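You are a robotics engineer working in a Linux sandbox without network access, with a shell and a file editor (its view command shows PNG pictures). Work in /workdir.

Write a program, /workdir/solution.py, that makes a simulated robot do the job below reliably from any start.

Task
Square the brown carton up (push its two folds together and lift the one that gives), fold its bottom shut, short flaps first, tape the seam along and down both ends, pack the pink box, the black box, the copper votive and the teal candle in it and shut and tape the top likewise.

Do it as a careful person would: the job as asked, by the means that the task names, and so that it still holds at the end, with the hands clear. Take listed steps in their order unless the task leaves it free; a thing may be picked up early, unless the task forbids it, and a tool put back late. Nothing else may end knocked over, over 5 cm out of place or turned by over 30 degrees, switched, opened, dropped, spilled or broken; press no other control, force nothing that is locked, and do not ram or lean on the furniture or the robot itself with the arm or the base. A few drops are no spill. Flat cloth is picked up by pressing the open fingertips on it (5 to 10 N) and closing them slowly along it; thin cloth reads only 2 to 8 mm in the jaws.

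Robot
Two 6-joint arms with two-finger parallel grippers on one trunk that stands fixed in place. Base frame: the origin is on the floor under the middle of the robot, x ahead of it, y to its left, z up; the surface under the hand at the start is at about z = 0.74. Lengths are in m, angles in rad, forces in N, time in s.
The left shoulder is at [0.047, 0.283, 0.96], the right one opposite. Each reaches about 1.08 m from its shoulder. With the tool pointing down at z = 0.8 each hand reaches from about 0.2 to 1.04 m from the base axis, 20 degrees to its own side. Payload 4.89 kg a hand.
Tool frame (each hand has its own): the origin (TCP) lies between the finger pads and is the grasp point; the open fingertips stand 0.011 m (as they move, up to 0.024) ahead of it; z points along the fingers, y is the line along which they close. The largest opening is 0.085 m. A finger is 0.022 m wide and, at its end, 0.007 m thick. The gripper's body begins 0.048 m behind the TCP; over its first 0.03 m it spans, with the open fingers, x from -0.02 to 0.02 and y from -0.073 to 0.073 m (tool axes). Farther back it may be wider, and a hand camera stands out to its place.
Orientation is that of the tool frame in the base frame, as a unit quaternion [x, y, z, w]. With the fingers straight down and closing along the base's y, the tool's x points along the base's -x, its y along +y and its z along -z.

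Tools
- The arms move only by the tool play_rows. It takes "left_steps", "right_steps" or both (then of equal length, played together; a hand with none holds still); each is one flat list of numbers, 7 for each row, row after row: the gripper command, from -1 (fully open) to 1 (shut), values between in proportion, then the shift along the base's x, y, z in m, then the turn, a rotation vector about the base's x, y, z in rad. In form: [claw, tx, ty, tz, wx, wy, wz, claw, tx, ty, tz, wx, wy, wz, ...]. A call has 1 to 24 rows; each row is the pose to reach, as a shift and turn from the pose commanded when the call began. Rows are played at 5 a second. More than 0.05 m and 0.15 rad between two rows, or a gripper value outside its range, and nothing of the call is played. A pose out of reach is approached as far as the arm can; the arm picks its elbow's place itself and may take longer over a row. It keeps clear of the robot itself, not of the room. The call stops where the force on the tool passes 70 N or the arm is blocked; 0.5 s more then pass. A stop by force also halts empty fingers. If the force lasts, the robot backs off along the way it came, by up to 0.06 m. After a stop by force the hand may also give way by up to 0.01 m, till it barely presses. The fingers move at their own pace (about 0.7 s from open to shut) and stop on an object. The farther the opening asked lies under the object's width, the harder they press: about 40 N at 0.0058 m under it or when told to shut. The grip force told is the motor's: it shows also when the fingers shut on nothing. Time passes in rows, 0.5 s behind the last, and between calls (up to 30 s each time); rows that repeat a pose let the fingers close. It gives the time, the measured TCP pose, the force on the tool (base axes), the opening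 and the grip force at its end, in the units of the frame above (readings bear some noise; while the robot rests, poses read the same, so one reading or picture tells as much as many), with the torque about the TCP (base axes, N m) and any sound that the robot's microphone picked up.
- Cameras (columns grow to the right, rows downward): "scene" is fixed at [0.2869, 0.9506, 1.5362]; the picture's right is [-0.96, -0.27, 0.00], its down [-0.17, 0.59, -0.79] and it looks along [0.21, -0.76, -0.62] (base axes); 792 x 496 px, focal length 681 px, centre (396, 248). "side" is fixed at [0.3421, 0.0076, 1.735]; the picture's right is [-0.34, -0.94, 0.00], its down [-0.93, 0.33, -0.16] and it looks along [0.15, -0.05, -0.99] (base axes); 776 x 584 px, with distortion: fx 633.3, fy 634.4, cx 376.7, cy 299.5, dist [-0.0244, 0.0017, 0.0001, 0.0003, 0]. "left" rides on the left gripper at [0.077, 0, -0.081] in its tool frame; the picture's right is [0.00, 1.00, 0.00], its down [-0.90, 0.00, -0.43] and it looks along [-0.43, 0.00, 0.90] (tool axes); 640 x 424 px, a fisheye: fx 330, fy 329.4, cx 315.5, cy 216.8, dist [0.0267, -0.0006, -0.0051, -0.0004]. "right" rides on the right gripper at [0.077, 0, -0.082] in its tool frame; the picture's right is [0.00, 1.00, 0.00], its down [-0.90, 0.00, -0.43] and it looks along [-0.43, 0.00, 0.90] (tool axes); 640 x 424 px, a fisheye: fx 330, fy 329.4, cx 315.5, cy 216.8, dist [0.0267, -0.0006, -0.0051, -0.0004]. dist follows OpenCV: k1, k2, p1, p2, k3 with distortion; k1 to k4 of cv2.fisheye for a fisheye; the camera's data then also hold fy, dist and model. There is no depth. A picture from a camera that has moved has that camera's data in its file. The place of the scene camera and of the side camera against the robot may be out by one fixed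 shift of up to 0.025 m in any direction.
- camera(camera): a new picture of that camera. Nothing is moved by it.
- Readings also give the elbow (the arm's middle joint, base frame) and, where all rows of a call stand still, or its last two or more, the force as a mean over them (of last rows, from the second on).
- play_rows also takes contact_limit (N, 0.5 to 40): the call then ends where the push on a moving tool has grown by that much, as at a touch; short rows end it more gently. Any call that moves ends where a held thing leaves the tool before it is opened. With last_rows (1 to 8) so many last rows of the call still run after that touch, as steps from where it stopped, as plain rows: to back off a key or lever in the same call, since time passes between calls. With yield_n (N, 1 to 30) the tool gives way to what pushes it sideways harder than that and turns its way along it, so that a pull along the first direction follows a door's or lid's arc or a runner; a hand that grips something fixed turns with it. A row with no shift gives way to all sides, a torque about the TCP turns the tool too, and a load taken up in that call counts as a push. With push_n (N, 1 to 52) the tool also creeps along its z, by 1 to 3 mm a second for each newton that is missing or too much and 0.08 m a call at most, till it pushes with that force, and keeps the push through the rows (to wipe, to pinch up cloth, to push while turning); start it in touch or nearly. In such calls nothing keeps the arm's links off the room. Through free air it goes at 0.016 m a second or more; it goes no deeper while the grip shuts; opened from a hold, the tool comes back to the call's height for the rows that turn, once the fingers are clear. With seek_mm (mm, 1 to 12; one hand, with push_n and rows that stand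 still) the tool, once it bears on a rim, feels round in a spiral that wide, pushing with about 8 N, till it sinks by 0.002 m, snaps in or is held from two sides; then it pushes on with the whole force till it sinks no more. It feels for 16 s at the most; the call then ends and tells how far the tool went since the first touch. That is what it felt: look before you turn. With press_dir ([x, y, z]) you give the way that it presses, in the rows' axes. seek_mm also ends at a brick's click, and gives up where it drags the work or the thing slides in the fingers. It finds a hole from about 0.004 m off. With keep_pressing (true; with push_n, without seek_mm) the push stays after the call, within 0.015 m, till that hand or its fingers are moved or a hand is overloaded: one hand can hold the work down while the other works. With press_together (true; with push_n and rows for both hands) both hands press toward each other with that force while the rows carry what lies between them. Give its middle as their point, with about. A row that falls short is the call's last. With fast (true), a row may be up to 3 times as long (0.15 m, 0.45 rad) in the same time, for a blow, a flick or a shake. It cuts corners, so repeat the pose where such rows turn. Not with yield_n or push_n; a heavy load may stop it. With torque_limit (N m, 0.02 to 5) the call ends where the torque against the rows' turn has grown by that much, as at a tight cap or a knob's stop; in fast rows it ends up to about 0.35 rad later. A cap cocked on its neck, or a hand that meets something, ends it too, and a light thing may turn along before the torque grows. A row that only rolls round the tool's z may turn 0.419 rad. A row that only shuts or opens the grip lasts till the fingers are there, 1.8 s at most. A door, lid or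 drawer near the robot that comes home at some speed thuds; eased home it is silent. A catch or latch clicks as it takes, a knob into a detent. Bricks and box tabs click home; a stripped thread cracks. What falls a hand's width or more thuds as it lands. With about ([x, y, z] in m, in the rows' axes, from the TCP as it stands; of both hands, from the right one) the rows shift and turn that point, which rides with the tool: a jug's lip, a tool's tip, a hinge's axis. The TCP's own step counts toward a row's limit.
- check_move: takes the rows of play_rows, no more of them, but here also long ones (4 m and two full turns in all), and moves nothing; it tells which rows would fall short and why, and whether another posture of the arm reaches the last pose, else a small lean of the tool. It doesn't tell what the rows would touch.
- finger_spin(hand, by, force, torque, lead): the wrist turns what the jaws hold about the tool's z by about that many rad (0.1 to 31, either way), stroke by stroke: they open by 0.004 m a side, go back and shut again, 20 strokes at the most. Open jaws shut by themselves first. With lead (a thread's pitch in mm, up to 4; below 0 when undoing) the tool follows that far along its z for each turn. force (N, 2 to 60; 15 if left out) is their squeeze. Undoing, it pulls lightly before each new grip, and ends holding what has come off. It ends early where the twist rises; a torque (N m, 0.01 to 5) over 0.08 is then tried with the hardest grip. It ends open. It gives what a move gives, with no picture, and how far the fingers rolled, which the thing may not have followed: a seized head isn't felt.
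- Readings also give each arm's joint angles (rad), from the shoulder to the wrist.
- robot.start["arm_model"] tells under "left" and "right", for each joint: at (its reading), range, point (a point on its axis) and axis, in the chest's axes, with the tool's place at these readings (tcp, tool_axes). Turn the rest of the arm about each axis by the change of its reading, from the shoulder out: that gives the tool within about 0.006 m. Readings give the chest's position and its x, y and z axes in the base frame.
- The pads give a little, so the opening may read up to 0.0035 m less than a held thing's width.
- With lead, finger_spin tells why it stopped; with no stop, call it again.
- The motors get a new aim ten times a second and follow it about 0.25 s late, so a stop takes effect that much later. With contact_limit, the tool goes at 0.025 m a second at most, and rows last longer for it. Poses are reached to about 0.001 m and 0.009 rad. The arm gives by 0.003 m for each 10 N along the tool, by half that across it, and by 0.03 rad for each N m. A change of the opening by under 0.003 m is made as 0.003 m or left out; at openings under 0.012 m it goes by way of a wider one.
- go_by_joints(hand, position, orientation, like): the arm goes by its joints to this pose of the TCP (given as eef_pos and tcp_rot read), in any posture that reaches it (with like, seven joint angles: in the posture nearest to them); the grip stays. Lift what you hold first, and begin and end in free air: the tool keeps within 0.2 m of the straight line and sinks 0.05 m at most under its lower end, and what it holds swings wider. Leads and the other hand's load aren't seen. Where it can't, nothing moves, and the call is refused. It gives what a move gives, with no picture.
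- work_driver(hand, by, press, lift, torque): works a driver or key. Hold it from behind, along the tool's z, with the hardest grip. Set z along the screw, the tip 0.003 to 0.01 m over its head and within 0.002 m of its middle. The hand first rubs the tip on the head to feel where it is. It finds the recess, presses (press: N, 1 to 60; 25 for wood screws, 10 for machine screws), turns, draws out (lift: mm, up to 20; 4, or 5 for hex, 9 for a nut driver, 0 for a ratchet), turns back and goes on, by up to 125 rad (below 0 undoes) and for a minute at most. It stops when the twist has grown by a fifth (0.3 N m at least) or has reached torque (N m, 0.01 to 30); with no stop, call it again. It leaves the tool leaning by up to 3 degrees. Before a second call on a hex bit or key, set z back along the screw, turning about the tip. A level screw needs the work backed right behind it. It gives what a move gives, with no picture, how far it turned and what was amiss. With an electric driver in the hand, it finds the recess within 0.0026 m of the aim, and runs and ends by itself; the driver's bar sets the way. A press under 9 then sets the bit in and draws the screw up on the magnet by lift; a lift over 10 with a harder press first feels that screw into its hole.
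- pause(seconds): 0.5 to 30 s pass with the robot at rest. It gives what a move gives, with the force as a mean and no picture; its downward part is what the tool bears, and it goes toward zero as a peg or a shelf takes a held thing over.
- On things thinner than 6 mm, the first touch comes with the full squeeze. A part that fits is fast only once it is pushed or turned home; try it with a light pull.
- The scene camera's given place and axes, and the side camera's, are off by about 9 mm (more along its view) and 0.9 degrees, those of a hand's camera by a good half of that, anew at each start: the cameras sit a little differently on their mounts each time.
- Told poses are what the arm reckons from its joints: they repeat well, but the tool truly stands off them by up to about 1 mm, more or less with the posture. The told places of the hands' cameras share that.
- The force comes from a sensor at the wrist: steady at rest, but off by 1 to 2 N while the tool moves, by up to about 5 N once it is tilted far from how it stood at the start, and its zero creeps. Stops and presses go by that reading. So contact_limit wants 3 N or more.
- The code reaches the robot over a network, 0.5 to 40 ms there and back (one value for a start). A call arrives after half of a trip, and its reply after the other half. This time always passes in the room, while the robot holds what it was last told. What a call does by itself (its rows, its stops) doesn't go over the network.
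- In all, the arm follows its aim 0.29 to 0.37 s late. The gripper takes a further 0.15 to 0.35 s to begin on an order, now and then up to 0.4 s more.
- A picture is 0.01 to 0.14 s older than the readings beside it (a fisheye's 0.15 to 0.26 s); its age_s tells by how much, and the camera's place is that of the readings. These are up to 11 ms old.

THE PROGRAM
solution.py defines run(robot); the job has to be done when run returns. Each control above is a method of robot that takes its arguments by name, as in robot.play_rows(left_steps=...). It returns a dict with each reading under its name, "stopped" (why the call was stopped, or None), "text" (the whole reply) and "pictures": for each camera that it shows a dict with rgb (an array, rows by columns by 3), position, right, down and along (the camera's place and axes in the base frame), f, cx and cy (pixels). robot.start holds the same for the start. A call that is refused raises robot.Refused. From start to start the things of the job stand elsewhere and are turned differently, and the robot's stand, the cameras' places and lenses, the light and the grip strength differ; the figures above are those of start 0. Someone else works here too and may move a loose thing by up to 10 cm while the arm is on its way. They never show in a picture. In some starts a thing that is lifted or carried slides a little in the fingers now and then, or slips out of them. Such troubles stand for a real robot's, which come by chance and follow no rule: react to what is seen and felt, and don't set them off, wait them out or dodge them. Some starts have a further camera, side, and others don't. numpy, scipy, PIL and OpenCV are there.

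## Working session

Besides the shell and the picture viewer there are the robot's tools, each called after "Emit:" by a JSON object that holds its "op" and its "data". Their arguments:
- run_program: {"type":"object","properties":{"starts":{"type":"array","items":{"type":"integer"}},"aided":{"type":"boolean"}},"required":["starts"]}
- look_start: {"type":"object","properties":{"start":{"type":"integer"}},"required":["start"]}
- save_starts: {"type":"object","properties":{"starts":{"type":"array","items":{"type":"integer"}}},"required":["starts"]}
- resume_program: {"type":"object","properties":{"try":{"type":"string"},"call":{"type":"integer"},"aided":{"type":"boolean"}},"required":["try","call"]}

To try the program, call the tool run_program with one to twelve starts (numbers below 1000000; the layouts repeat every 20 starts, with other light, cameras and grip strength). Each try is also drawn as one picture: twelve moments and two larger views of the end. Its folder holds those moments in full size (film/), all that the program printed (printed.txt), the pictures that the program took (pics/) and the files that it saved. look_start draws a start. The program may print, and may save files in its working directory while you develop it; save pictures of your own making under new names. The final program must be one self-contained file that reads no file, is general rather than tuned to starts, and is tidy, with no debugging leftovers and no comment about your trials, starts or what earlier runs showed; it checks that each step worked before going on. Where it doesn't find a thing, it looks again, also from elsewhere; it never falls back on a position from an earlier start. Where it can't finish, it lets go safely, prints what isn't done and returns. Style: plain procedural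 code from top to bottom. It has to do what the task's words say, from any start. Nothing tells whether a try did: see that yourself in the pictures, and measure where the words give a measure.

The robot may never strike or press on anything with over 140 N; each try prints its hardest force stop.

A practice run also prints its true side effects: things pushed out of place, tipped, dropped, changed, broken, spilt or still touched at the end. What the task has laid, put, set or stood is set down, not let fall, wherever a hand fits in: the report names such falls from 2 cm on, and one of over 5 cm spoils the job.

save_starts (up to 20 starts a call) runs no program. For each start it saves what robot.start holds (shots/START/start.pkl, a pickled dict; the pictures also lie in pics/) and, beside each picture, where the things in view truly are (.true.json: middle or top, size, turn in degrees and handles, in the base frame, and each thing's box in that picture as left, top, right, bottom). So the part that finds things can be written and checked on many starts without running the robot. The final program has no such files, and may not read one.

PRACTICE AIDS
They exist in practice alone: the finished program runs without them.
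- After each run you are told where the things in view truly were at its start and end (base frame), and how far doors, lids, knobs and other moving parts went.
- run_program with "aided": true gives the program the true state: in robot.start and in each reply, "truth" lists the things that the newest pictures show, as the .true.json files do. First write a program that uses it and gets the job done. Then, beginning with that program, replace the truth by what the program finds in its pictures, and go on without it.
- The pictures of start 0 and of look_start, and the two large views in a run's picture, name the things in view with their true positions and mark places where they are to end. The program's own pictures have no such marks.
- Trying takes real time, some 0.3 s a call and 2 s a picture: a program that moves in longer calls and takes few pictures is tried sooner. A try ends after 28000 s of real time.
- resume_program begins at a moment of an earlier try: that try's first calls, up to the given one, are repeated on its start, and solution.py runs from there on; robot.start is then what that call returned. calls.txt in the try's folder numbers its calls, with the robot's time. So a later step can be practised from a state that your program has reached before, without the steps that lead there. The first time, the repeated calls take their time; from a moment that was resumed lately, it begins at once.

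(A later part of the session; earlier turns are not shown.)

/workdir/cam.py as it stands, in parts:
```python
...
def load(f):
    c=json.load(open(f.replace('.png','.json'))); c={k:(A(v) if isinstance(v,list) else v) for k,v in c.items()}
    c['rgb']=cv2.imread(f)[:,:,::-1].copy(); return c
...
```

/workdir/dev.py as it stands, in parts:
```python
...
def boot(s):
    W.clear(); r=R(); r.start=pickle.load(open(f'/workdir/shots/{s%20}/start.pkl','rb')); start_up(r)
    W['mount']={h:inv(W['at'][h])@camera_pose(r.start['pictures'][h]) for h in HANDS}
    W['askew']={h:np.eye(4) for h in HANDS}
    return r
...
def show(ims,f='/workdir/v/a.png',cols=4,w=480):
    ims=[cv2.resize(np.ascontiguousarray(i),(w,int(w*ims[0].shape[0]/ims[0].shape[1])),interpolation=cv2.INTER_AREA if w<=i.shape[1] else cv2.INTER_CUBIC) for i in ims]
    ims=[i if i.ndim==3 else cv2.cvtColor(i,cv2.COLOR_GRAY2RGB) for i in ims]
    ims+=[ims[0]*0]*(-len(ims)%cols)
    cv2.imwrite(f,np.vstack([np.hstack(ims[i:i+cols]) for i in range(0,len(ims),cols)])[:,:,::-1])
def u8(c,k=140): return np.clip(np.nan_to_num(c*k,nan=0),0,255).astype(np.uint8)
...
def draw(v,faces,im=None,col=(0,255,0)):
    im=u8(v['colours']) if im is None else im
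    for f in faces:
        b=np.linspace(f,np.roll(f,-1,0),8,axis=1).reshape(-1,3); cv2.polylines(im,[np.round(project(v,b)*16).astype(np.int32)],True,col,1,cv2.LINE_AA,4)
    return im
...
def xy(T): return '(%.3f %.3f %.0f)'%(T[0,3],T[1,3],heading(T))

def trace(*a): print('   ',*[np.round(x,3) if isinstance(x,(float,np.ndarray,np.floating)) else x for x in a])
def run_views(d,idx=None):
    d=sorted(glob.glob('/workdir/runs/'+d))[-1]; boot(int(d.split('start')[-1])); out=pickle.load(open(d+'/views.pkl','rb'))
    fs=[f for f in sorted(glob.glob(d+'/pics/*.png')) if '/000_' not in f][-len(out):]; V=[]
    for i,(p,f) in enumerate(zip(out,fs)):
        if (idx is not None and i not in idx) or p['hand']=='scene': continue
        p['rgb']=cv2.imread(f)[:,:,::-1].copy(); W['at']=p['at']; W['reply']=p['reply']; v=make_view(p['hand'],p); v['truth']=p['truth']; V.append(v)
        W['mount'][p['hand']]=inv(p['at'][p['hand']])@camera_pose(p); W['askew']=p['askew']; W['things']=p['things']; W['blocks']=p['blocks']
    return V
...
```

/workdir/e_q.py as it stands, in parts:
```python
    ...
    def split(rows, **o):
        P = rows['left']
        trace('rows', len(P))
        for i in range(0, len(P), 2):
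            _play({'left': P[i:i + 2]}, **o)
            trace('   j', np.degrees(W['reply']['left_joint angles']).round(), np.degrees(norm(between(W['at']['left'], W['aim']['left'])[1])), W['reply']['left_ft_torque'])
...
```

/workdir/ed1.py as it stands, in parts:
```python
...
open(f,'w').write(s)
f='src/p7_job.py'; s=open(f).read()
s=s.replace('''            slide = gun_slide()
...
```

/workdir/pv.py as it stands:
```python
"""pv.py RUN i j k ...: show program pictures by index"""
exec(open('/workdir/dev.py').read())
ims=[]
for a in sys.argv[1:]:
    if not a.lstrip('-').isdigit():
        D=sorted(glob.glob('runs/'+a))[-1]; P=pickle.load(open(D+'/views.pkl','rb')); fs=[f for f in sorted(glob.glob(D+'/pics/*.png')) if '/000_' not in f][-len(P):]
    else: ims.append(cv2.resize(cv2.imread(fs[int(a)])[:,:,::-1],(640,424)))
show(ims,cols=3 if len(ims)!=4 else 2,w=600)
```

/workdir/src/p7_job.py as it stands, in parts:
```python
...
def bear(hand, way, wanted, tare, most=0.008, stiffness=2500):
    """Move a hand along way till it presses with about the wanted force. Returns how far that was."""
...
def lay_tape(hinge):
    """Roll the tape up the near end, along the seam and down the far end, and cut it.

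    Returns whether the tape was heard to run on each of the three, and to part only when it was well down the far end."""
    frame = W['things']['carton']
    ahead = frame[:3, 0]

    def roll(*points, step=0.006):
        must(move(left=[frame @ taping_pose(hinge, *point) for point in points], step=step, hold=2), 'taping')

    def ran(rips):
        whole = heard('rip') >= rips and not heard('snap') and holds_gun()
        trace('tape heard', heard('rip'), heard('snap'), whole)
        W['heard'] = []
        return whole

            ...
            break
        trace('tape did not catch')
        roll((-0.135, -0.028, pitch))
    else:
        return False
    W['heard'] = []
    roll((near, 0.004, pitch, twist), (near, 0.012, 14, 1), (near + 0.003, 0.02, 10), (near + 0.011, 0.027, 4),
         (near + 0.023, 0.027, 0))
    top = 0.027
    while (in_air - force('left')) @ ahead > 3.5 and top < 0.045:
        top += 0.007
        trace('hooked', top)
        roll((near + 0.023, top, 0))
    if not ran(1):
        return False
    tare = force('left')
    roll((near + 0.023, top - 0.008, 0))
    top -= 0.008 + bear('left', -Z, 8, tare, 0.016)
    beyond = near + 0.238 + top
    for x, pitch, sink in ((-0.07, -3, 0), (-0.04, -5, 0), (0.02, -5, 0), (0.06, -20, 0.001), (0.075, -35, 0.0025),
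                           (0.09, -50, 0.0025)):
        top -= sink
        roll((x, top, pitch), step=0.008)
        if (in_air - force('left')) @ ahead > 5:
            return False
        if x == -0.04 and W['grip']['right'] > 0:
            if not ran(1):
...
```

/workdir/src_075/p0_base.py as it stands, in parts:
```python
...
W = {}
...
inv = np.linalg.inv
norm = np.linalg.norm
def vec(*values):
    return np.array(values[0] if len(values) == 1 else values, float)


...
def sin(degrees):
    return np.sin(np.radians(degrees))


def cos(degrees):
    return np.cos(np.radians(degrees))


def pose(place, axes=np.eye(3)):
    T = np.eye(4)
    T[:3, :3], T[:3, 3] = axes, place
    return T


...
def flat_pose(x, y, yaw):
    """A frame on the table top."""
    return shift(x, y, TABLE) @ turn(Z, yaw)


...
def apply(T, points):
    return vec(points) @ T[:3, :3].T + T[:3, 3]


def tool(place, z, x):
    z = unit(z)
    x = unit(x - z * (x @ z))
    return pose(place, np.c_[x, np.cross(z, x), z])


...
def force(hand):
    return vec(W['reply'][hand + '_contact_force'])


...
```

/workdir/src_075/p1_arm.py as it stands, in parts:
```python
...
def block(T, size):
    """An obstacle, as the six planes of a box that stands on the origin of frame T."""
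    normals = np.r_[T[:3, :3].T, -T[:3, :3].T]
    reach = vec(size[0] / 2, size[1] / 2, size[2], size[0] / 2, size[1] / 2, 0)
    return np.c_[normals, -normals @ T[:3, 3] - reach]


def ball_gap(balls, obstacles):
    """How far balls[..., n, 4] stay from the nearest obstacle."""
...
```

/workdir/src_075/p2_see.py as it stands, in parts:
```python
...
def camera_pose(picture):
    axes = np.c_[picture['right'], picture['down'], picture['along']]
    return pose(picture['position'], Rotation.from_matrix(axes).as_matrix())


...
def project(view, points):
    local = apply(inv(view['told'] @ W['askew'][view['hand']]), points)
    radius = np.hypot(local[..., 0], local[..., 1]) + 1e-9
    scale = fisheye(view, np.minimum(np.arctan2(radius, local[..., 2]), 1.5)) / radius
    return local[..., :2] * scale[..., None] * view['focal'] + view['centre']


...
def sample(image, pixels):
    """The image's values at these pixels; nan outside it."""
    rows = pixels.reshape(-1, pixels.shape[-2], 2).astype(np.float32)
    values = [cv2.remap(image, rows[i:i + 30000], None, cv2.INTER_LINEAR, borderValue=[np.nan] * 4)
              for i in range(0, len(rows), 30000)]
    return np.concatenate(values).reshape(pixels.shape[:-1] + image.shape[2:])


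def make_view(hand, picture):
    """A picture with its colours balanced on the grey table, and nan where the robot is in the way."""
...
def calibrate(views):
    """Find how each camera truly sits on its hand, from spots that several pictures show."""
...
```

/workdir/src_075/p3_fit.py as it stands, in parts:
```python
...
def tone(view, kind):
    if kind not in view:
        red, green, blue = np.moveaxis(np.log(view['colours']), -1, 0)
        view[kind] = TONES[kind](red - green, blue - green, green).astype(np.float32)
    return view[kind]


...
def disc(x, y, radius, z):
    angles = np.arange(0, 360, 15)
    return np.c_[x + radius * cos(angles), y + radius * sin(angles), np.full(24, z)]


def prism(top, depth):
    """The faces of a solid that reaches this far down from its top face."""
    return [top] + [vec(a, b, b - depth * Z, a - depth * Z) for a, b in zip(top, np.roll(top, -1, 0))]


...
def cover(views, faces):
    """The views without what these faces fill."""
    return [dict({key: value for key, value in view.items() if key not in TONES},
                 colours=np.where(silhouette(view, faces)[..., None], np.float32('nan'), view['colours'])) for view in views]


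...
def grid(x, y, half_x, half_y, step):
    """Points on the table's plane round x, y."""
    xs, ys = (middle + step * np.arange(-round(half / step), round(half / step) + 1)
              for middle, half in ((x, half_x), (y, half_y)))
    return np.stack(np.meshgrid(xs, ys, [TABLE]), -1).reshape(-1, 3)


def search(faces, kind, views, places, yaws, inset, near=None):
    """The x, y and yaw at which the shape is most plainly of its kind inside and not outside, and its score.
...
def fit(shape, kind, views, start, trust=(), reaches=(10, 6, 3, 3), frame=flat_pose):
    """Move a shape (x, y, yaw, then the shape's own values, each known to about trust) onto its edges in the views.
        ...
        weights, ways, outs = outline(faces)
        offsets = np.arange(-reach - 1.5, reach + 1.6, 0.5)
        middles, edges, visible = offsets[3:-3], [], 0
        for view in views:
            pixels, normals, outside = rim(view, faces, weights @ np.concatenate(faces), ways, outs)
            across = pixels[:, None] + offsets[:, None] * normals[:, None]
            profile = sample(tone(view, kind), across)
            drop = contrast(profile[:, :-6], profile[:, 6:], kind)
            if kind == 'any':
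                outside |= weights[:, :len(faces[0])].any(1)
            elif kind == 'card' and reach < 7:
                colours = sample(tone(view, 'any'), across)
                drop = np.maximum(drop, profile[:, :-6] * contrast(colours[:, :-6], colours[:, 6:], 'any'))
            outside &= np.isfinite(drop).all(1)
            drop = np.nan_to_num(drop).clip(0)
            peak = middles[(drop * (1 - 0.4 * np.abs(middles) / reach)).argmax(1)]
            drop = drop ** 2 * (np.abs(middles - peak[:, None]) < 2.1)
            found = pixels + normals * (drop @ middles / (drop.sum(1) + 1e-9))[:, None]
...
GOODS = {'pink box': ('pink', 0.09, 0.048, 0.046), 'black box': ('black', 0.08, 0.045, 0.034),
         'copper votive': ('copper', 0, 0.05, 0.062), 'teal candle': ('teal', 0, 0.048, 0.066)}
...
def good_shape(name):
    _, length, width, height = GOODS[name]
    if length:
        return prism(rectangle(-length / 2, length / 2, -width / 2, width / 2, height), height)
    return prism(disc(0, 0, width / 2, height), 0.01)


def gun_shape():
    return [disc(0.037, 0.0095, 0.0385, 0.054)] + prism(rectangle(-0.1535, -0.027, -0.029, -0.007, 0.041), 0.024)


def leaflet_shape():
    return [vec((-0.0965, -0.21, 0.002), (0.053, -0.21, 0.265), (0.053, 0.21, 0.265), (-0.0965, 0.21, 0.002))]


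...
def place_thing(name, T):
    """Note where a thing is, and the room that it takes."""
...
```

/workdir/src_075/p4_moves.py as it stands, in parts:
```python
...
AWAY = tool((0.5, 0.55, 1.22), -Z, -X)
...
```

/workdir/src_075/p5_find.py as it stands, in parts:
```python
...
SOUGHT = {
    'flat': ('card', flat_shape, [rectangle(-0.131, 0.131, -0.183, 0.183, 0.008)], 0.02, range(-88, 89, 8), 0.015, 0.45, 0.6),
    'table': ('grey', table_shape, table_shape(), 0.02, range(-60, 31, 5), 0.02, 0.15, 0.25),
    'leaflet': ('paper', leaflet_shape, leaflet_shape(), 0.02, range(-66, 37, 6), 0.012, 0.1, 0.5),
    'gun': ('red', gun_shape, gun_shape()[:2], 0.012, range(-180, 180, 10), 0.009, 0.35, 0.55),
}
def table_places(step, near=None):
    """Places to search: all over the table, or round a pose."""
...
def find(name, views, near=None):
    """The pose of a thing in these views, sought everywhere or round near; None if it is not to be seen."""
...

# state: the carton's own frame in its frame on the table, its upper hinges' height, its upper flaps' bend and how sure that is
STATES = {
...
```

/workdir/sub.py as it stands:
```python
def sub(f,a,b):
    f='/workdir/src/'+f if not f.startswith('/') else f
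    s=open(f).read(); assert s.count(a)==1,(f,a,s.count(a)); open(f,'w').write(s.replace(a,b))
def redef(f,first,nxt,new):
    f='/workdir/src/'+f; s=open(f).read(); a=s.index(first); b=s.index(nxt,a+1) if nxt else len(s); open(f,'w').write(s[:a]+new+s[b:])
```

```bash
cd /workdir && ./lg 077_start704 | sed 's/>>.*//' | cut -c1-150 | head -90
```

```text
 636.3 ===== 9 G [23. -1. -2.] -6.2 -0.5 
636.3 pic 0 left [0.403,0.083,0.792] 13.0 90 btf=90 fbf=90 ftf=90 ltf=89 lw=87 rtf=89
 638.4 l[219,-45,979] F-1,3,-2 o22g27 r[490,18,865] F0,-4,12 o62g4 G [23. -1. -2.] -6.2 -0.3 
 639.6 l[222,-45,979] F-2,3,-2 o22g27  G [23. -1. -3.] -6.2 -0.3 
 640.9 l[224,-44,979] F-3,3,-2 o22g27  G [23. -1. -3.] -6.1 -0.7 
 642.1 l[226,-44,979] F-4,2,-2 o22g27  G [23. -1. -2.] -6.1 -0.4 
 643.4 l[225,-44,979] F-6,2,-2 o22g27  G [23. 1. -2.] -5.7 0.7 
 644.6  G [22. 2. -3.] -5.9 1.8 
 645.8  G [22. 3. -2.] -5.4 2.1  
 647.1 l[225,-45,979] F-7,1,-2 o24g29  G [22. 5. -2.] -5.4 3.4 
 648.3 heard: rip G [21. 8. -2.] -5.2 5.9 
 648.3 wall -0.125 8 6.469 1
 650.0 l[224,-44,994] F-6,2,-3 o24g29 heard: rip,snap,rip G [21. 8. -1.] -5.1 5.9 
 650.0 wall -0.125 8 5.285 3
 653.3 l[249,-39,1052] F-4,2,-2 o22g27 heard: rip G [24. 0. -2.] -5.7 0.6 
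 656.4 l[294,-28,1067] F-8,1,3 o22g30  G [24. 2. -2.] -5.8 1.5 
 656.4 hooked 0.034
 657.8 l[296,-28,1074] F-5,1,1 o22g28  G [24. 2. -2.] -5.9 1.6  
 657.8 hooked 0.041
 659.3 l[296,-27,1079] F-2,3,-2 o22g26  G [24. 0. -3.] -6.4 0.1  
 659.3 tape heard 1 0 True
 660.7 l[296,-27,1075] F-4,4,10 o22g27  G [24. -0. -3.] -6.3 0.1  
 662.0 l[296,-27,1075] F-3,3,4 o22g27  G [24. 0. -3.] -6.2 -0.2 
 663.2 l[296,-27,1075] F-3,3,7 o22g26  G [24. -0. -3.] -6.4 -0.0 
 665.5 l[337,-18,1077] F-3,3,7 o22g27  G [25. -1. -2.] -6.0 -0.5 
 667.5 l[373,-10,1077] F-3,3,6 o22g26  G [24. -0. -3.] -6.2 0.0 
 667.5 tape heard 0 0 False G [24. -0. -3.] -6.2 0.0 
667.5 pic 20 left
 669.4 l[373,-10,1159] F-2,4,-3 o22g27 heard: snap G [24. -0. -3.] -6.3 0.1  
 673.9 l[419,189,1067] F-1,2,-3 o22g26  G [25. -0. -5.] -8.3 0.1 
 677.3 l[394,391,939] F0,0,-4 o22g27  G [26. -1. -4.] -8.0 0.1  G [26. -1. -4.] -8.0 0.1 
677.3 pic 24 left
 677.3 slide 0.036
 681.0 l[369,386,796] F0,0,0 o22g27  G [18. -1. 21.] 15.3 0.3 
 682.7 l[369,386,768] F-1,0,1 o22g27  G [12. -0. 30.] 22.7 0.6 
 684.8 l[369,386,767] F-1,0,0 o60 
 686.3 l[369,386,868] F0,0,0 o60 
 689.6 l[360,113,1129] F0,1,0 o60 
689.6 pic 30 left
 692.1 l[456,126,1129] F-1,1,0 o60 
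692.1 pic 32 left
 692.1 top shut [ 0.428 0.006 13.017 -3.084 90. 90. 90. 90.002] 0.557 0.793
 692.1 gun slant 5 [0.025]
 697.0 l[384,389,878] F0,0,0 o60 
697.0 pic 34 left
 697.0 gun [ 0.432 0.422 11.149] 0.86 0.775
 697.0 doubted []
 698.5 l[381,394,814] F0,0,0 o60 r[490,18,865] F1,-3,12 o62g4
 700.9 l[384,395,769] F0,0,1 o60 
 703.0 l[384,394,769] F0,0,1 o22g10 
 705.8 l[384,394,854] F-1,0,-2 o22g10  G [ 9. -1. -2.] -7.0 0.1 
 707.5  G [ 9. -0. -2.] -6.5 -0.4 
 709.3 l[385,394,939] F0,0,-4 o22g28  G [ 9. -0. -2.] -6.5 -0.2 
 713.7 l[381,185,1009] F-2,4,1 o0 r[490,18,867] F-1,-4,6 o61g2 @ 17 (left hand): the held thing left the tool G [168. -25. -54.] 143.3 -115.4  
 715.6 l[381,185,1094] F-2,3,1 o0  G [252. -32. -57.] 142.9 -115.3 
 717.8 l[381,185,1094] F-2,3,1 o60 
 719.3 l[375,221,1172] F-2,3,1 o60 
 722.6 l[317,214,1029] F-2,2,0 o60 
 725.8 l[322,228,960] F-1,0,0 o60 
725.8 pic 47 left
 728.4 l[388,237,959] F-1,1,0 o60 
728.4 pic 49 left
 728.4 gun [ 0.365 0.126 -161.214] 0.412 0.227
 731.5 l[371,484,960] F0,1,0 o60 
731.5 pic 51 left
 735.5 l[455,506,959] F-1,0,0 o60  
735.5 pic 53 left
 735.5 gun [ 0.383 0.301 101.376] 0.088 0.085
 740.6 l[248,152,1012] F0,0,0 o60 
740.6 pic 55 left
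 743.3 l[283,236,1011] F0,0,0 o60 
743.3 pic 57 left
 743.3 gun [ 0.363 0.127 -161.472] 0.417 0.211
 746.5 l[320,392,1012] F0,0,0 o60 
746.5 pic 59 left
 749.4 l[350,505,1011] F0,0,0 o60 
749.4 pic 61 left
 749.4 gun [ 0.455 0.277 59.465] 0.065 0.107
 752.5 l[242,223,1056] F0,0,0 o60 
752.5 pic 63 left
 755.2 l[329,290,1054] F-1,1,0 o60 
755.2 pic 65 left
 755.2 gun [ 0.375 0.16 23.938] 0.455 0.264
 758.6 l[358,464,1075] F-1,0,0 o60  
758.6 pic 67 left
 762.5 l[433,564,1054] F0,0,0 o60  
762.5 pic 69 left
 762.5 gun [ 0.378 0.148 16.71 ] 0.502 0.288
 765.5 l[366,345,1141] F0,1,0 o60  
765.5 pic 71 left
```

```bash
cd /workdir && python3 pv.py 077_start704 20 47 49 55 63 69 && python3 - <<'E'
import pickle
for d,ks in (('077_start704',(46,47,49)),('071_start418',(-1,-2,-3))):
    P=pickle.load(open('runs/%s/views.pkl'%d,'rb'))
    for k in ks:
        print(d,k,P[k]['hand'],P[k]['truth'].get('red tape gun'))
E
```

```text
077_start704 46 scene {'name': 'red tape gun', 'centre': [0.383, 0.133, 0.789], 'size': [0.307, 0.125, 0.058], 'yaw': 23.0, 'tilt': 90, 'foot_top_z': [0.676, 0.903], 'handles': [[0.297, 0.097, 0.772]]}
077_start704 47 left {'name': 'red tape gun', 'centre': [0.383, 0.133, 0.789], 'size': [0.307, 0.125, 0.058], 'yaw': 23.0, 'tilt': 90, 'foot_top_z': [0.676, 0.903], 'handles': [[0.297, 0.097, 0.772]]}
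077_start704 49 left {'name': 'red tape gun', 'centre': [0.383, 0.133, 0.789], 'size': [0.307, 0.125, 0.058], 'yaw': 23.0, 'tilt': 90, 'foot_top_z': [0.676, 0.903], 'handles': [[0.297, 0.097, 0.772]]}
071_start418 -1 scene None
071_start418 -2 scene None
071_start418 -3 left None
```

View /workdir/v/a.png

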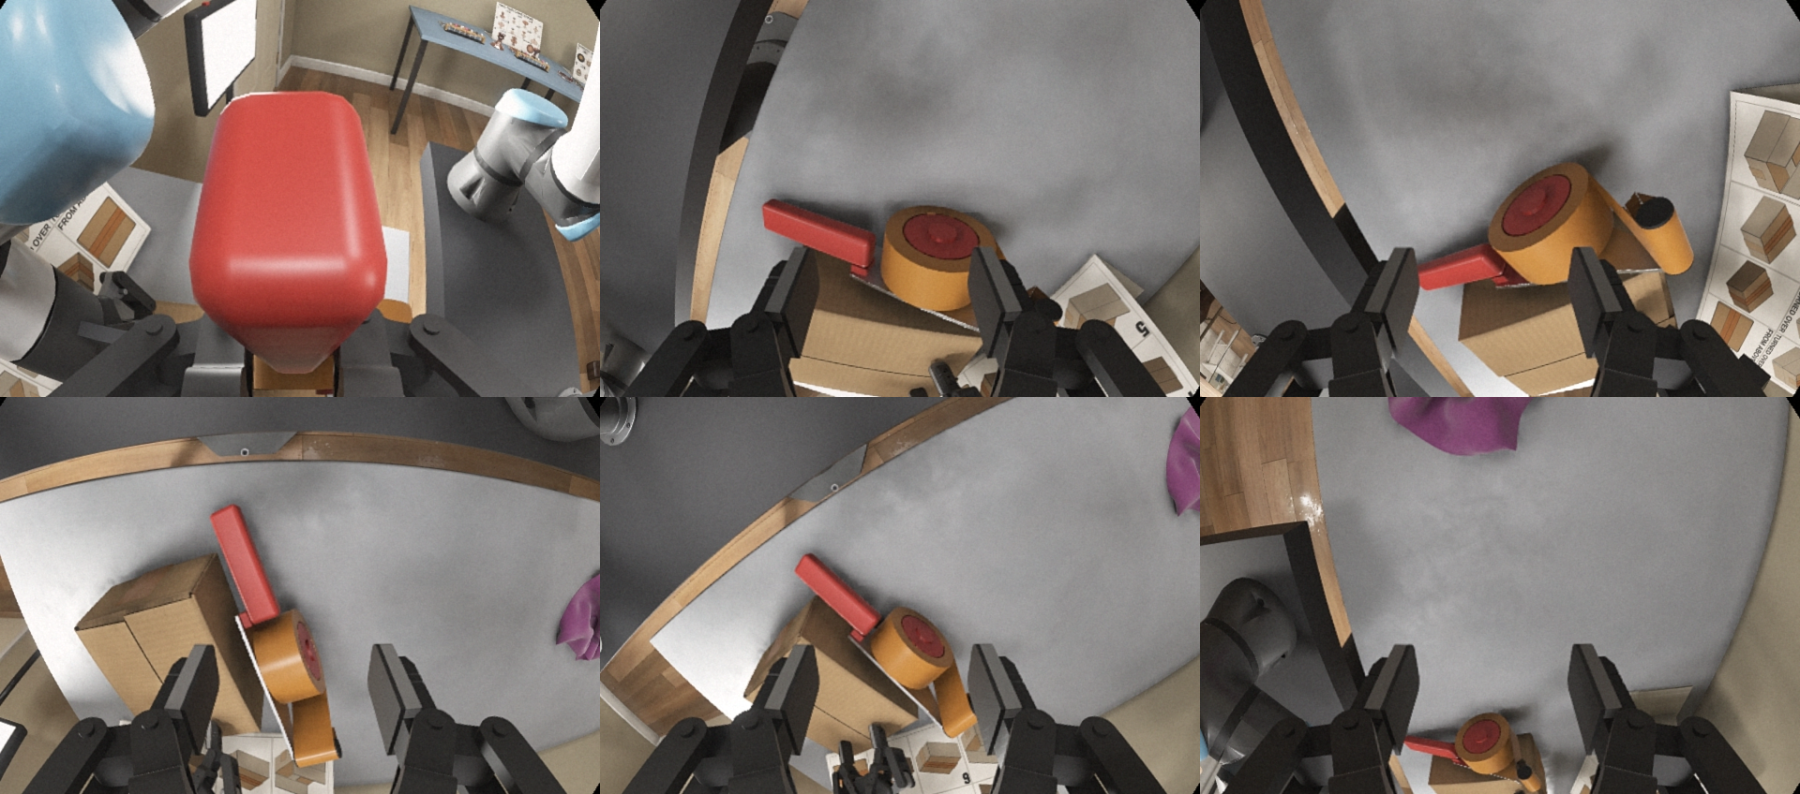

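```bash
cd /workdir && python3 - <<'E'
from sub import *
sub('p7_job.py','''    top = 0.027
    while (in_air - force('left')) @ ahead > 3.5 and top < 0.045:
        top += 0.007
        trace('hooked', top)
        roll((near + 0.023, top, 0))
    if not ran(1):
        return False
    tare = force('left')
    roll((near + 0.023, top - 0.008, 0))
    top -= 0.008 + bear('left', -Z, 8, tare, 0.016)
''','''    if not ran(1) or (in_air - force('left')) @ ahead > 3.5:
        return False
    tare = force('left')
    roll((near + 0.023, 0.019, 0))
    top = 0.019 - bear('left', -Z, 8, tare, 0.016)
''')
sub('p7_job.py','''    Returns whether the tape was heard to run on each of the three, and to part only when it was well down the far end."""''',
'''    Returns whether the roller met no edge, and the tape was heard to run on each of the three and to part only at the end."""''')
E
./lg 071_start418 4 -q | tail -42 | cut -c1-140; cat dev.py | head -60
```

```text
 181.7 ===== 4 tape its bottom
 181.7 gun slant 25 [0.033]
186.0 pic 17 left [0.468,0.08,0.872] -168.0 90 bbf=90 fbf=90 ftf=3 lbf=89 lw=87 rbf=89
 186.0 gun [ 0.552 0.403 -12.472] 0.878 0.869
 186.0 doubted []
 201.2 l[461,241,1006] F0,-2,0 o0 r[545,10,947] F-1,-1,6 o61g3 @ 13 (left hand): the held thing left the tool
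212.0 pic 18 left [0.468,0.081,0.871] -168.0 90 bbf=86 fbf=86 ftf=3 lbf=89 lw=87 rbf=89
 214.5 gun [ 0.396 0.23 -8.25 ] 0.39 0.246
 219.8 gun [ 0.439 0.276 -125.467] 0.334 0.141
 227.0 gun [ 0.368 0.223 -177.851] 0.326 0.159
 232.3 gun [ 0.441 0.287 -126.668] 0.372 0.216
 237.5 gun [ 0.37 0.225 -180.007] 0.364 0.154
 244.4 gun [0.393 0.254 2.962] 0.336 0.224
 249.8 gun [0.386 0.255 3.878] 0.327 0.222
 255.9 gun [ 0.318 0.206 57.741] 0.348 0.268
 255.9 Traceback (most recent call last):
 File "solution.py",line 2150,in run
 step()
 File "solution.py",line 2189,in <lambda>
 STEPS[4] = ('tape its bottom',lambda: checked(BOTTOM_UP))
 File "solution.py",line 2183,in checked
 tape_seam(hinge)
 File "solution.py",line 1989,in tape_seam
 return_gun()
 File "solution.py",line 1847,in return_gun
 find_again('gun',W['lost'] @ inv(gun_grip(GUN_LEAN)))
 File "solution.py",line 1094,in find_again
 raise Stuck('the %s is not to be found' % ('carton' if name == 'flat' else name))
<run_path>.Stuck: the gun is not to be found

 258.6 l[688,539,1141] F0,0,0 o60 r[545,11,972] F0,0,0 o61 @ 1 (right hand): the held thing left the tool >> [0.468,0.08,0.871] -168.0 90 bb
import pickle,glob,time,json,os,sys
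exec(''.join(open(f).read() for f in sorted(glob.glob('/workdir/src/p[0-9]*.py'))))
from lay import lay
class R: pass
def boot(s):
    W.clear(); r=R(); r.start=pickle.load(open(f'/workdir/shots/{s%20}/start.pkl','rb')); start_up(r)
    W['mount']={h:inv(W['at'][h])@camera_pose(r.start['pictures'][h]) for h in HANDS}
    W['askew']={h:np.eye(4) for h in HANDS}
    return r
def survey_views(s):
    if s>9: V=run_views('023_start%d'%s,range(8)); W['things']={}; W['askew']={h:np.eye(4) for h in HANDS}; W['blocks']={k:W['blocks'][k] for k in ('bench','mast','head') if k in W['blocks']}; return V,lay(s)
    boot(s); d=sorted(glob.glob(f'/workdir/runs/02[23]_start{s}'))[-1]; out=pickle.load(open(d+'/views.pkl','rb'))
    fs=[f for f in sorted(glob.glob(d+'/pics/*.png')) if '/000_' not in f]; V=[]; T=lay(s%20)
    for p,f in zip(out,fs):
        p['rgb']=cv2.imread(f)[:,:,::-1].copy(); W['at']=p['at']; V.append(make_view(p['hand'],p))
        W['mount'][p['hand']]=inv(p['at'][p['hand']])@camera_pose(p)
        t=p['truth']; T.update({x['name']:x for x in (t['things'] if isinstance(t,dict) else t)})
    return V,T
def show(ims,f='/workdir/v/a.png',cols=4,w=480):
    ims=[cv2.resize(np.ascontiguousarray(i),(w,int(w*ims[0].shape[0]/ims[0].shape[1])),interpolation=cv2.INTER_AREA if w<=i.shape[1] else cv2.INTER_CUBIC) for i in ims]
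    ims=[i if i.ndim==3 else cv2.cvtColor(i,cv2.COLOR_GRAY2RGB) for i in ims]
    ims+=[ims[0]*0]*(-len(ims)%cols)
    cv2.imwrite(f,np.vstack([np.hstack(ims[i:i+cols]) for i in range(0,len(ims),cols)])[:,:,::-1])
def u8(c,k=140): return np.clip(np.nan_to_num(c*k,nan=0),0,255).astype(np.uint8)
np.set_printoptions(suppress=True,precision=4,linewidth=200)
def draw(v,faces,im=None,col=(0,255,0)):
    im=u8(v['colours']) if im is None else im
    for f in faces:
        b=np.linspace(f,np.roll(f,-1,0),8,axis=1).reshape(-1,3); cv2.polylines(im,[np.round(project(v,b)*16).astype(np.int32)],True,col,1,cv2.LINE_AA,4)
    return im
def crop(im,uv,r): return cv2.getRectSubPix(im,(2*r,2*r),tuple(map(float,np.clip(uv,0,[639,423]))))
ar=np.arange
def truth_world(s):
    boot(s)
    for n,T in pickle.load(open('/workdir/v/world%d.pkl'%s,'rb')).items(): place_thing(n,T)
    W['gun home']=W['things']['gun']
def xy(T): return '(%.3f %.3f %.0f)'%(T[0,3],T[1,3],heading(T))

def trace(*a): print('   ',*[np.round(x,3) if isinstance(x,(float,np.ndarray,np.floating)) else x for x in a])
def run_views(d,idx=None):
    d=sorted(glob.glob('/workdir/runs/'+d))[-1]; boot(int(d.split('start')[-1])); out=pickle.load(open(d+'/views.pkl','rb'))
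    fs=[f for f in sorted(glob.glob(d+'/pics/*.png')) if '/000_' not in f][-len(out):]; V=[]
    for i,(p,f) in enumerate(zip(out,fs)):
        if (idx is not None and i not in idx) or p['hand']=='scene': continue
        p['rgb']=cv2.imread(f)[:,:,::-1].copy(); W['at']=p['at']; W['reply']=p['reply']; v=make_view(p['hand'],p); v['truth']=p['truth']; V.append(v)
        W['mount'][p['hand']]=inv(p['at'][p['hand']])@camera_pose(p); W['askew']=p['askew']; W['things']=p['things']; W['blocks']=p['blocks']
    return V
def state(d,k):
    d=sorted(glob.glob('/workdir/runs/'+d))[-1]; W.update(pickle.load(open(d+'/state.pkl','rb'))[k])

def why(frame,legs,blocks):
    for k,(poses,gaps,loads) in enumerate(legs):
        q={h:solve_joints(h,frame@T) for h,T in poses.items()}; b={h:arm_balls(h,q[h],gaps[h],loads.get(h)) for h in q}; d={}
        for h in q:
            lo,hi=W['limits'][h]; sl=np.minimum(q[h]-lo,hi-q[h]).min(0)*.3
            d[h[0]+'j%d'%np.nan_to_num(sl,nan=-1).argmin()]=np.nan_to_num(sl,nan=-1).min()
            d[h[0]+'own']=np.minimum(pair_gap(b[h][...,:5,:],b[h][...,18:,:]),pair_gap(b[h][...,9:17,:],b[h][...,23:,:])+.015).min()
            d[h[0]+'table']=(b[h][...,2]-b[h][...,3]).min()-TABLE+.025
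            for n in blocks: d[h[0]+':'+n[:7]]=ball_gap(b[h],[W['blocks'][n]]).min()
        if len(q)==2: d['pair']=pair_gap(b['left'],b['right']).min()
```

```bash
cd /workdir && python3 pv.py 071_start418 18 19 22 23 26 27; python3 - <<'E'
import pickle
P=pickle.load(open('runs/071_start418/views.pkl','rb'))
print(P[18]['truth'].get('red tape gun'))
E
grep -n "def find\b" -B22 -A95 src/p5_find.py | grep -n "trace"
```

```text
{'name': 'red tape gun', 'centre': [0.392, 0.225, 0.785], 'size': [0.307, 0.125, 0.058], 'yaw': 6.0, 'tilt': 90, 'foot_top_z': [0.658, 0.911], 'handles': [[0.301, 0.215, 0.757]]}
34:38-    trace(name, values, score, share)
54:58-        trace(name, values, score, share)
89:93-    trace(state, values, score, share)
```

View /workdir/v/a.png

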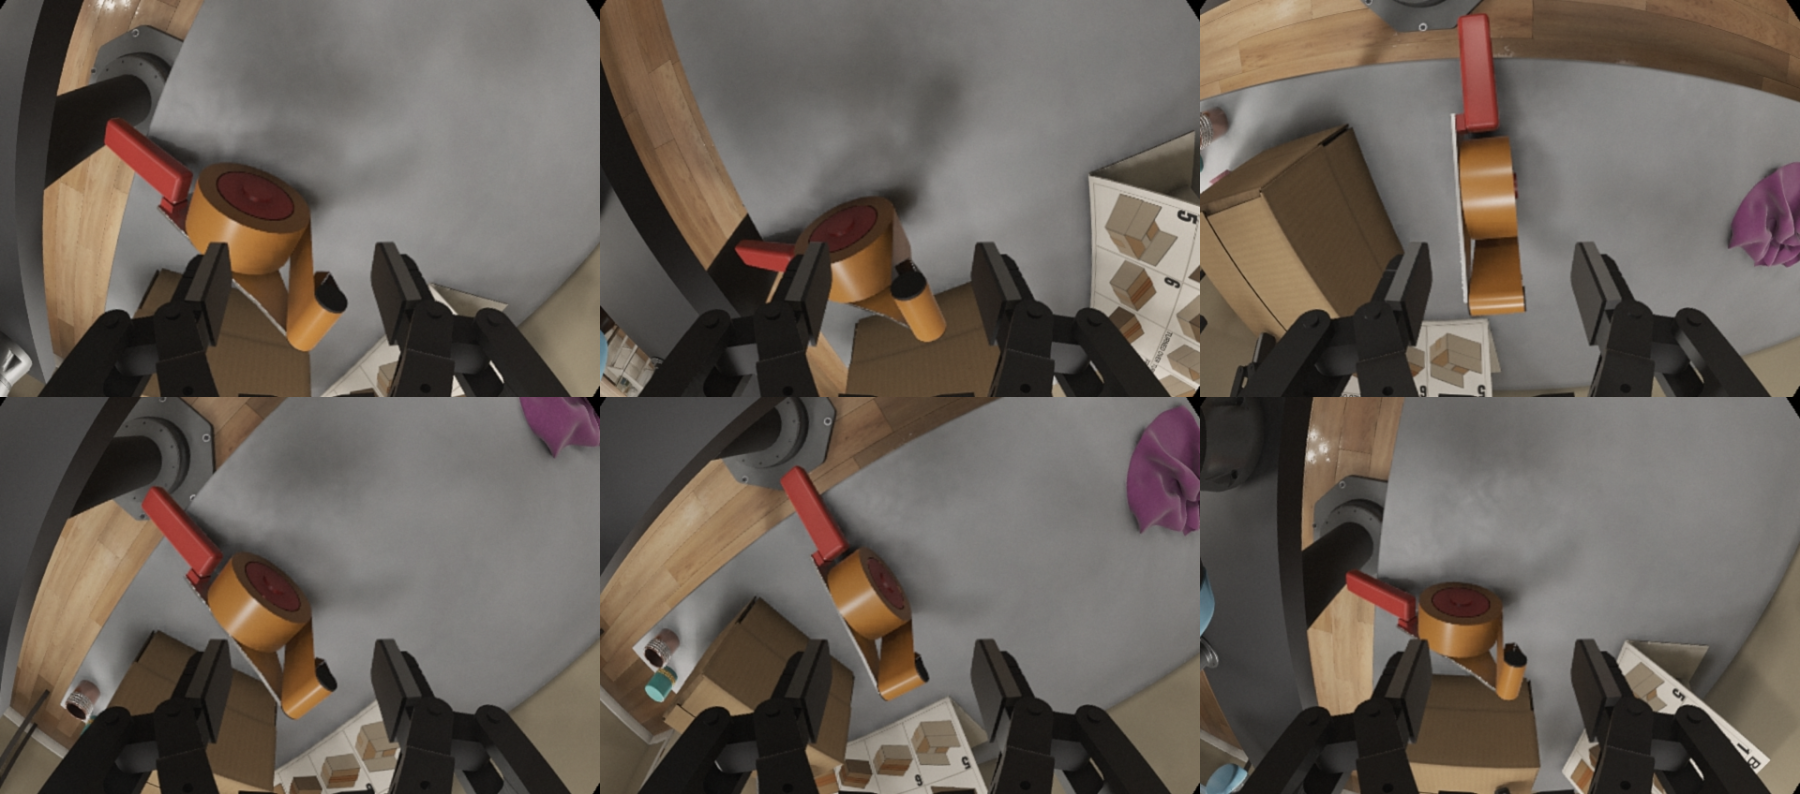

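```bash
cd /workdir && cat runs/075_start716/pics/086_right.json | head -c 900; echo; sed -n 1,62p src/p5_find.py; grep -n "def find_again" -A16 src/p5_find.py; grep -n "def place_thing" -A22 src/*.py | head -5
```

```text
{"position": [0.2123, -0.285, 1.0589], "right": [-0.8658, 0.5005, 0.0027], "down": [0.4704, 0.8119, 0.3458], "along": [0.1709, 0.3006, -0.9383], "f": 330.0, "cx": 315.5, "cy": 216.8, "fy": 329.4, "dist": [0.0267, -0.0006, -0.0051, -0.0004], "model": "fisheye", "age_s": 0.201}
# ---------------------------------------------------------------- finding the things

# For each hand's camera: where it is, the spot of the table that it looks at, and the side of its picture's foot.
SURVEY = [(((0.38, 0.35, 1.3), (0.62, 0.35), 0), ((0.32, -0.18, 1.3), (0.55, -0.15), 0)),
          (((0.55, 0.24, 1.26), (0.6, -0.1), -75), ((0.5, -0.25, 1.36), (0.6, -0.42), -70)),
          (((0.55, 0.42, 1.28), (0.65, 0.55), 70), ((0.55, -0.14, 1.26), (0.6, 0.18), 75)),
          (((0.56, 0.25, 1.23), (0.56, 0.2), 0), ((0.54, -0.14, 1.23), (0.54, -0.12), 0))]

# name: tone, shape, the faces to search by, step, yaws, inset, and the least score and share of outline that will do
SOUGHT = {
    'flat': ('card', flat_shape, [rectangle(-0.131, 0.131, -0.183, 0.183, 0.008)], 0.02, range(-88, 89, 8), 0.015, 0.45, 0.6),
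    'table': ('grey', table_shape, table_shape(), 0.02, range(-60, 31, 5), 0.02, 0.15, 0.25),
    'leaflet': ('paper', leaflet_shape, leaflet_shape(), 0.02, range(-66, 37, 6), 0.012, 0.1, 0.5),
    'gun': ('red', gun_shape, gun_shape()[:2], 0.012, range(-180, 180, 10), 0.009, 0.35, 0.55),
}


def table_places(step, near=None):
    """Places to search: all over the table, or round a pose."""
    places = grid(0.6, 0.1, 0.6, 0.7, step) if near is None else grid(*near[:2, 3], 0.13, 0.13, step)
    if 'table' not in W['things']:
        return places
    local = apply(inv(W['things']['table']), places)
    return places[(local[:, :2] > 0).all(1) & (local[:, :2] < (0.62, 1.1)).all(1)]


def find(name, views, near=None):
    """The pose of a thing in these views, sought everywhere or round near; None if it is not to be seen."""
    if name in GOODS:
        return find_good(name, views, near)
    kind, shape, faces, step, yaws, inset, least_score, least_share = SOUGHT[name]
    places = table_places(step, near)
    if name == 'table':
        places = grid(0.32, -0.25, 0.28, 0.26, step)
        views = cover(views, [apply(W['things']['flat'], rectangle(-0.15, 0.15, -0.2, 0.2, 0.005))])
    guess, score = search(faces, kind, views, places, yaws, inset)
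    values, share = fit(shape, kind, views, guess)
    trace(name, values, score, share)
    return flat_pose(*values) if score > least_score and share > least_share else None


def find_good(name, views, near, merit=0):
    """A good is sought by its colour, and then fitted by its edges; the two together must do better than merit."""
    kind, length, _, _ = GOODS[name]
    faces = good_shape(name)
    places = table_places(0.01, near)
    places = places[norm(places - W['base']['right'], axis=1) < 0.97]
    if 'leaflet' in W['things']:
        views = cover(views, [apply(W['things']['leaflet'], face) for face in leaflet_shape()])
    spots = np.c_[places + 0.005 * Z, np.full(len(places), 0.01)][:, None]
    places = places[ball_gap(spots, [W['blocks'][other] for other in ('carton', 'gun', 'leaflet') if other in W['blocks']]) > 0]
    best = None
    for _ in range(3):
        guess, score = search(faces[:1], kind, views, places, range(0, 180, 15) if length else [0], 0.009)
        yaws = guess[2] + np.arange(-24, 25, 6) if length else [0]
        start, _ = search(faces[:1], 'any', views, grid(*guess[:2], 0.024, 0.024, 0.004), yaws, 0.003)
        values, share = fit(lambda: faces, 'any', views, start, reaches=(3, 3))
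        trace(name, values, score, share)
        if share > 0.65 and score > 0.12 and share + score > merit:
            best, merit = flat_pose(values[0], values[1], values[2] if length else 0), share + score
        if merit > 1.2 or score < 0.12:
            break
153:def find_again(name, *spots):
154-    """Look for a thing that may have moved: round these spots or its last place, then from farther off and everywhere."""
155-    spots += (W['things'][name],)
156-    for distance, swing, close in ((0.34, 0, True), (0.4, 60, True), (0.45, 30, False), (0.55, -30, False)):
157-        for spot in spots:
158-            found = find(name, inspect(vec(*spot[:2, 3], TABLE), distance, swing, hands_for(name)), spot if close else None)
159-            if found is not None:
160-                return place_thing(name, found)
161-    raise Stuck('the %s is not to be found' % ('carton' if name == 'flat' else name))
162-
163-
164-def same_place(a, b, slack=1):
165-    return norm(a[:3, 3] - b[:3, 3]) < 0.01 * slack and abs(wrap(heading(a) - heading(b), 180)) < 8 * slack
166-
167-
168-def still_there(name):
169-    """Take a last look at a thing, and at the goods round it, from where the hands hover; in doubt look from elsewhere.
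src/p3_fit.py:233:def place_thing(name, T):
src/p3_fit.py-234-    """Note where a thing is, and the room that it takes."""
src/p3_fit.py-235-    if name in GOODS and not GOODS[name][1]:
src/p3_fit.py-236-        T = pose(T[:3, 3])
src/p3_fit.py-237-    W['things'][name] = T
```

```bash
cd /workdir && python3 - <<'E'
from sub import *
sub('p3_fit.py','''            if kind == 'any':
                outside |=''','''            if kind == 'any' and np.ptp(faces[0][:, 2]) < 0.001:
                outside |=''')
sub('p3_fit.py','''def leaflet_shape():''','''def on_side(name):
    """The frame of a round good that lies with its top toward x, in a frame on the table under its middle."""
    return pose((-GOODS[name][3] / 2, 0, GOODS[name][2] / 2), np.c_[Y, Z, X])


def on_rim(pitch):
    """The frame of the gun when it stands on its roll's rim and its handle's end, in a frame on the table under the roll."""
    axes = np.c_[(cos(pitch), 0, sin(pitch)), (sin(pitch), 0, -cos(pitch)), Y]
    return pose(0.0555 * Z - axes @ (0.037, 0.0095, 0.029), axes)


def tipped(T):
    return T[2, 2] < 0.5


def leaflet_shape():''')
sub('p3_fit.py','''    if name in GOODS and not GOODS[name][1]:
        T =''','''    if name in GOODS and not GOODS[name][1] and not tipped(T):
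        T =''')
redef('p5_find.py','def find_good(','    best = None\n','''def good_places(name, views, near):
    """Where to seek a good, and the views without the things whose colours are like a good's."""
    places = table_places(0.01, near)
    places = places[norm(places - W['base']['right'], axis=1) < 0.97]
    views = cover(views, [apply(W['things']['leaflet'], face) for face in leaflet_shape()])
    spots = np.c_[places + 0.005 * Z, np.full(len(places), 0.01)][:, None]
    return places[ball_gap(spots, [W['blocks'][other] for other in ('carton', 'gun', 'leaflet')]) > 0], views


def find_good(name, views, near, merit=0):
    """A good is sought by its colour, and then fitted by its edges; the two together must do better than merit."""
    kind, length, _, _ = GOODS[name]
    faces = good_shape(name)
    places, views = good_places(name, views, near)
''')
sub('p5_find.py','''# state: the carton's own frame''','''def find_lying(name, views, near):
    """A round good on its side. The votive's top and the candle's foot have a band of another colour."""
    kind, _, width, height = GOODS[name]
    faces = [apply(on_side(name), face) for face in prism(disc(0, 0, width / 2, height), height)]
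    places, views = good_places(name, views, near)
    guess, score = search([disc(0, 0, width / 2, width / 2)], kind, views, places, [0], 0.009)
    starts = [search(faces, 'any', views, grid(*guess[:2], 0.021, 0.021, 0.003), yaw + vec(-5, 0, 5), 0.003,
                     flat_pose(*guess[:2], yaw)) for yaw in range(0, 180, 15)]
    values, share = fit(lambda: faces, 'any', views, max(starts, key=lambda found: found[1])[0], reaches=(3, 3))
    ends = apply(flat_pose(*values), [[(end * (height / 2 - x), 0, width) for x in np.linspace(0.004, 0.014, 6)] for end in (1, -1)])
    ahead, behind = np.nansum([sample(tone(view, kind), project(view, ends)) for view in views], (0, 2))
    values[2] += 180 * ((ahead < behind) != (kind == 'copper'))
    trace(name, 'lying', values, score, share, ahead, behind)
    return flat_pose(*values) @ on_side(name) if score > 0.3 and share > 0.65 else None


def find_standing_gun(views, near):
    def shape(pitch):
        return [apply(on_rim(pitch), face) for face in gun_shape()]

    guess, score = search([shape(23)[i] for i in (0, 2)], 'red', views, table_places(0.012, near), range(-180, 180, 10), 0.009)
    values, share = fit(shape, 'red', views, (*guess, 23), [8])
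    trace('standing gun', values, score, share)
    return flat_pose(*values[:3]) @ on_rim(values[3]) if score > 0.35 and share > 0.55 else None


# state: the carton's own frame''')
E
cat >> dev.py <<'E'

def final_views(d,names,ref):
    """views from a run of the final build; ref = a dev run on the same layout"""
    d=sorted(glob.glob('/workdir/runs/'+d))[-1]; boot(int(d.split('start')[-1])); W['reply']=dict(W['reply'],left_opening=.06,right_opening=.06)
    def load(f):
        p=json.load(open(f[:-4]+'.json')); p['rgb']=cv2.imread(f)[:,:,::-1].copy(); h=f[:-4].split('_')[-1]
        W['at']={'left':AWAY,'right':tool((0.3,-0.6,1.3),-Z,-X)}; W['at'][h]=camera_pose(p)@inv(W['mount'][h]); return make_view(h,p)
    fs=[f for f in sorted(glob.glob(d+'/pics/*.png')) if '/000_' not in f]
    S=[load(f) for f in fs[:8]]; calibrate(S)
    for n in (*SOUGHT,*GOODS): place_thing(n,find(n,S))
    return {n:load(glob.glob(d+'/pics/%s*.png'%n)[0]) for n in names}
E
cat > t_tip.py <<'E'
exec(open('/workdir/dev.py').read())
ims=[]
V=final_views('075_start716',['084','086','089','091','093','096','098','304','306','308','310','312','314'],None)
n='copper votive'; near=W['things'][n]; W['blocks']['carton']=block(flat_pose(.36,0.03,0),(.26,.17,.17))
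for a in (['084'],['086','089'],['091','093'],['096','098'],['304','306'],['308','310'],['312','314']):
    print(a); vs=[V[k] for k in a]; nr=near if a[0]<'095' else None
    f=find_good(n,vs,nr); print('  up',None if f is None else xy(f))
    g=find_lying(n,vs,nr)
    for v in vs[-1:]:
        im=u8(v['colours'])
        if f is not None: draw(v,[apply(f,x) for x in good_shape(n)],im,(255,0,0))
        if g is not None: draw(v,[apply(g,x) for x in prism(disc(0,0,.025,.062),.062)[:1]+[disc(0,0,.025,0)]],im)
        ims.append(im)
for d,ks in (('077_start704',[(47,49),(55,57),(63,65)]),('071_start418',[(18,19),(22,23),(26,27)])):
    for k in ks:
        vs=run_views(d,k); print(d,k,vs[0]['truth'].get('red tape gun',{}).get('centre'),vs[0]['truth'].get('red tape gun',{}).get('handles'))
        g=find_standing_gun(vs,None)
        im=u8(vs[0]['colours'])
        if g is not None: print('   ',apply(g,[(0,0,.029),(-.092,-.018,.029)]).ravel()); draw(vs[0],[apply(g,x) for x in gun_shape()],im)
        ims.append(im)
show(ims,cols=4)
E
time python3 t_tip.py 2>&1 | tail -62
```

```text
    flat [0.326 0.068 2.305] 0.685 0.944
    table [ 0.195 -0.33   0.021] 0.314 0.401
    leaflet [0.711 0.166 6.982] 0.405 0.956
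    gun [0.41  0.379 9.315] 0.738 0.917
    pink box [ 0.375 -0.141  0.883] 0.6 0.936
    black box [  0.618  -0.2   114.861] 0.5 0.941
    copper votive [ 0.274 -0.183 32.192] 0.816 0.83
    teal candle [ 0.407 -0.25   1.031] 0.689 0.941
['084']
    copper votive [ 0.2   -0.239  3.059] 0.717 0.628
    copper votive [ 0.201 -0.239  2.105] 0.134 0.606
    copper votive [ 0.298 -0.267 -1.971] 0.099 0.462
  up None
    copper votive lying [  0.192  -0.236 181.128] 0.663 0.821 3.062 0.184
['086', '089']
    copper votive [ 0.199 -0.251  2.758] 0.572 0.535
    copper votive [ 0.195 -0.204 -3.106] 0.132 0.42
    copper votive [ 0.2   -0.25  -0.455] 0.055 0.516
  up None
    copper votive lying [  0.194  -0.237 181.803] 0.589 0.873 6.736 0.085
['091', '093']
    copper votive [ 0.188 -0.24  -0.313] 0.334 0.561
    copper votive [ 0.351 -0.341 26.285] 0.174 0.478
    copper votive [ 0.188 -0.228  2.834] 0.044 0.438
  up None
    copper votive lying [  0.194  -0.237 182.537] 0.4 0.768 6.948 0.099
['096', '098']
    copper votive [ 0.191 -0.251 -4.3  ] 0.462 0.587
    copper votive [  0.354   0.332 -24.14 ] 0.446 0.867
  up (0.354 0.332 0)
    copper votive lying [  0.194  -0.237 183.2  ] 0.595 0.886 10.823 0.01
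['304', '306']
    copper votive [ 0.19   0.387 -0.736] 0.094 0.332
  up None
    copper votive lying [  0.344   0.4   186.469] 0.11 0.495 0.0 0.0
['308', '310']
    copper votive [ 0.187  0.451 -8.023] 0.102 0.37
  up None
    copper votive lying [  0.342  -0.073 286.579] 0.106 0.333 0.519 0.0
['312', '314']
    copper votive [ 0.188  0.273 -7.886] 0.052 0.405
  up None
    copper votive lying [ 0.343  0.411 78.034] 0.12 0.336 0.0 4.719
077_start704 (47, 49) [0.383, 0.133, 0.789] [[0.297, 0.097, 0.772]]
    standing gun [ 0.422  0.151 22.611 22.025] 0.642 0.652
    [0.387  0.1365 0.7904 0.302  0.1011 0.7726]
077_start704 (55, 57) [0.383, 0.133, 0.789] [[0.297, 0.097, 0.772]]
    standing gun [ 0.421  0.153 21.793 21.009] 0.559 0.65
    [0.3853 0.1387 0.7911 0.2996 0.1044 0.7749]
077_start704 (63, 65) [0.383, 0.133, 0.789] [[0.297, 0.097, 0.772]]
    standing gun [   0.397    0.198 -157.364   23.664] 0.61 0.464
071_start418 (18, 19) [0.392, 0.225, 0.785] [[0.301, 0.215, 0.757]]
    standing gun [ 0.429  0.23   5.614 28.35 ] 0.669 0.783
    [0.392  0.2268 0.7863 0.303  0.2181 0.7584]
071_start418 (22, 23) None None
    standing gun [ 0.432  0.232  5.319 26.39 ] 0.364 0.548
071_start418 (26, 27) None None
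    standing gun [ 0.429  0.23   5.802 28.539] 0.57 0.809
    [0.3926 0.2266 0.7862 0.3036 0.2176 0.758 ]
real	0m26.295s
user	0m24.706s
sys	0m0.468s
```

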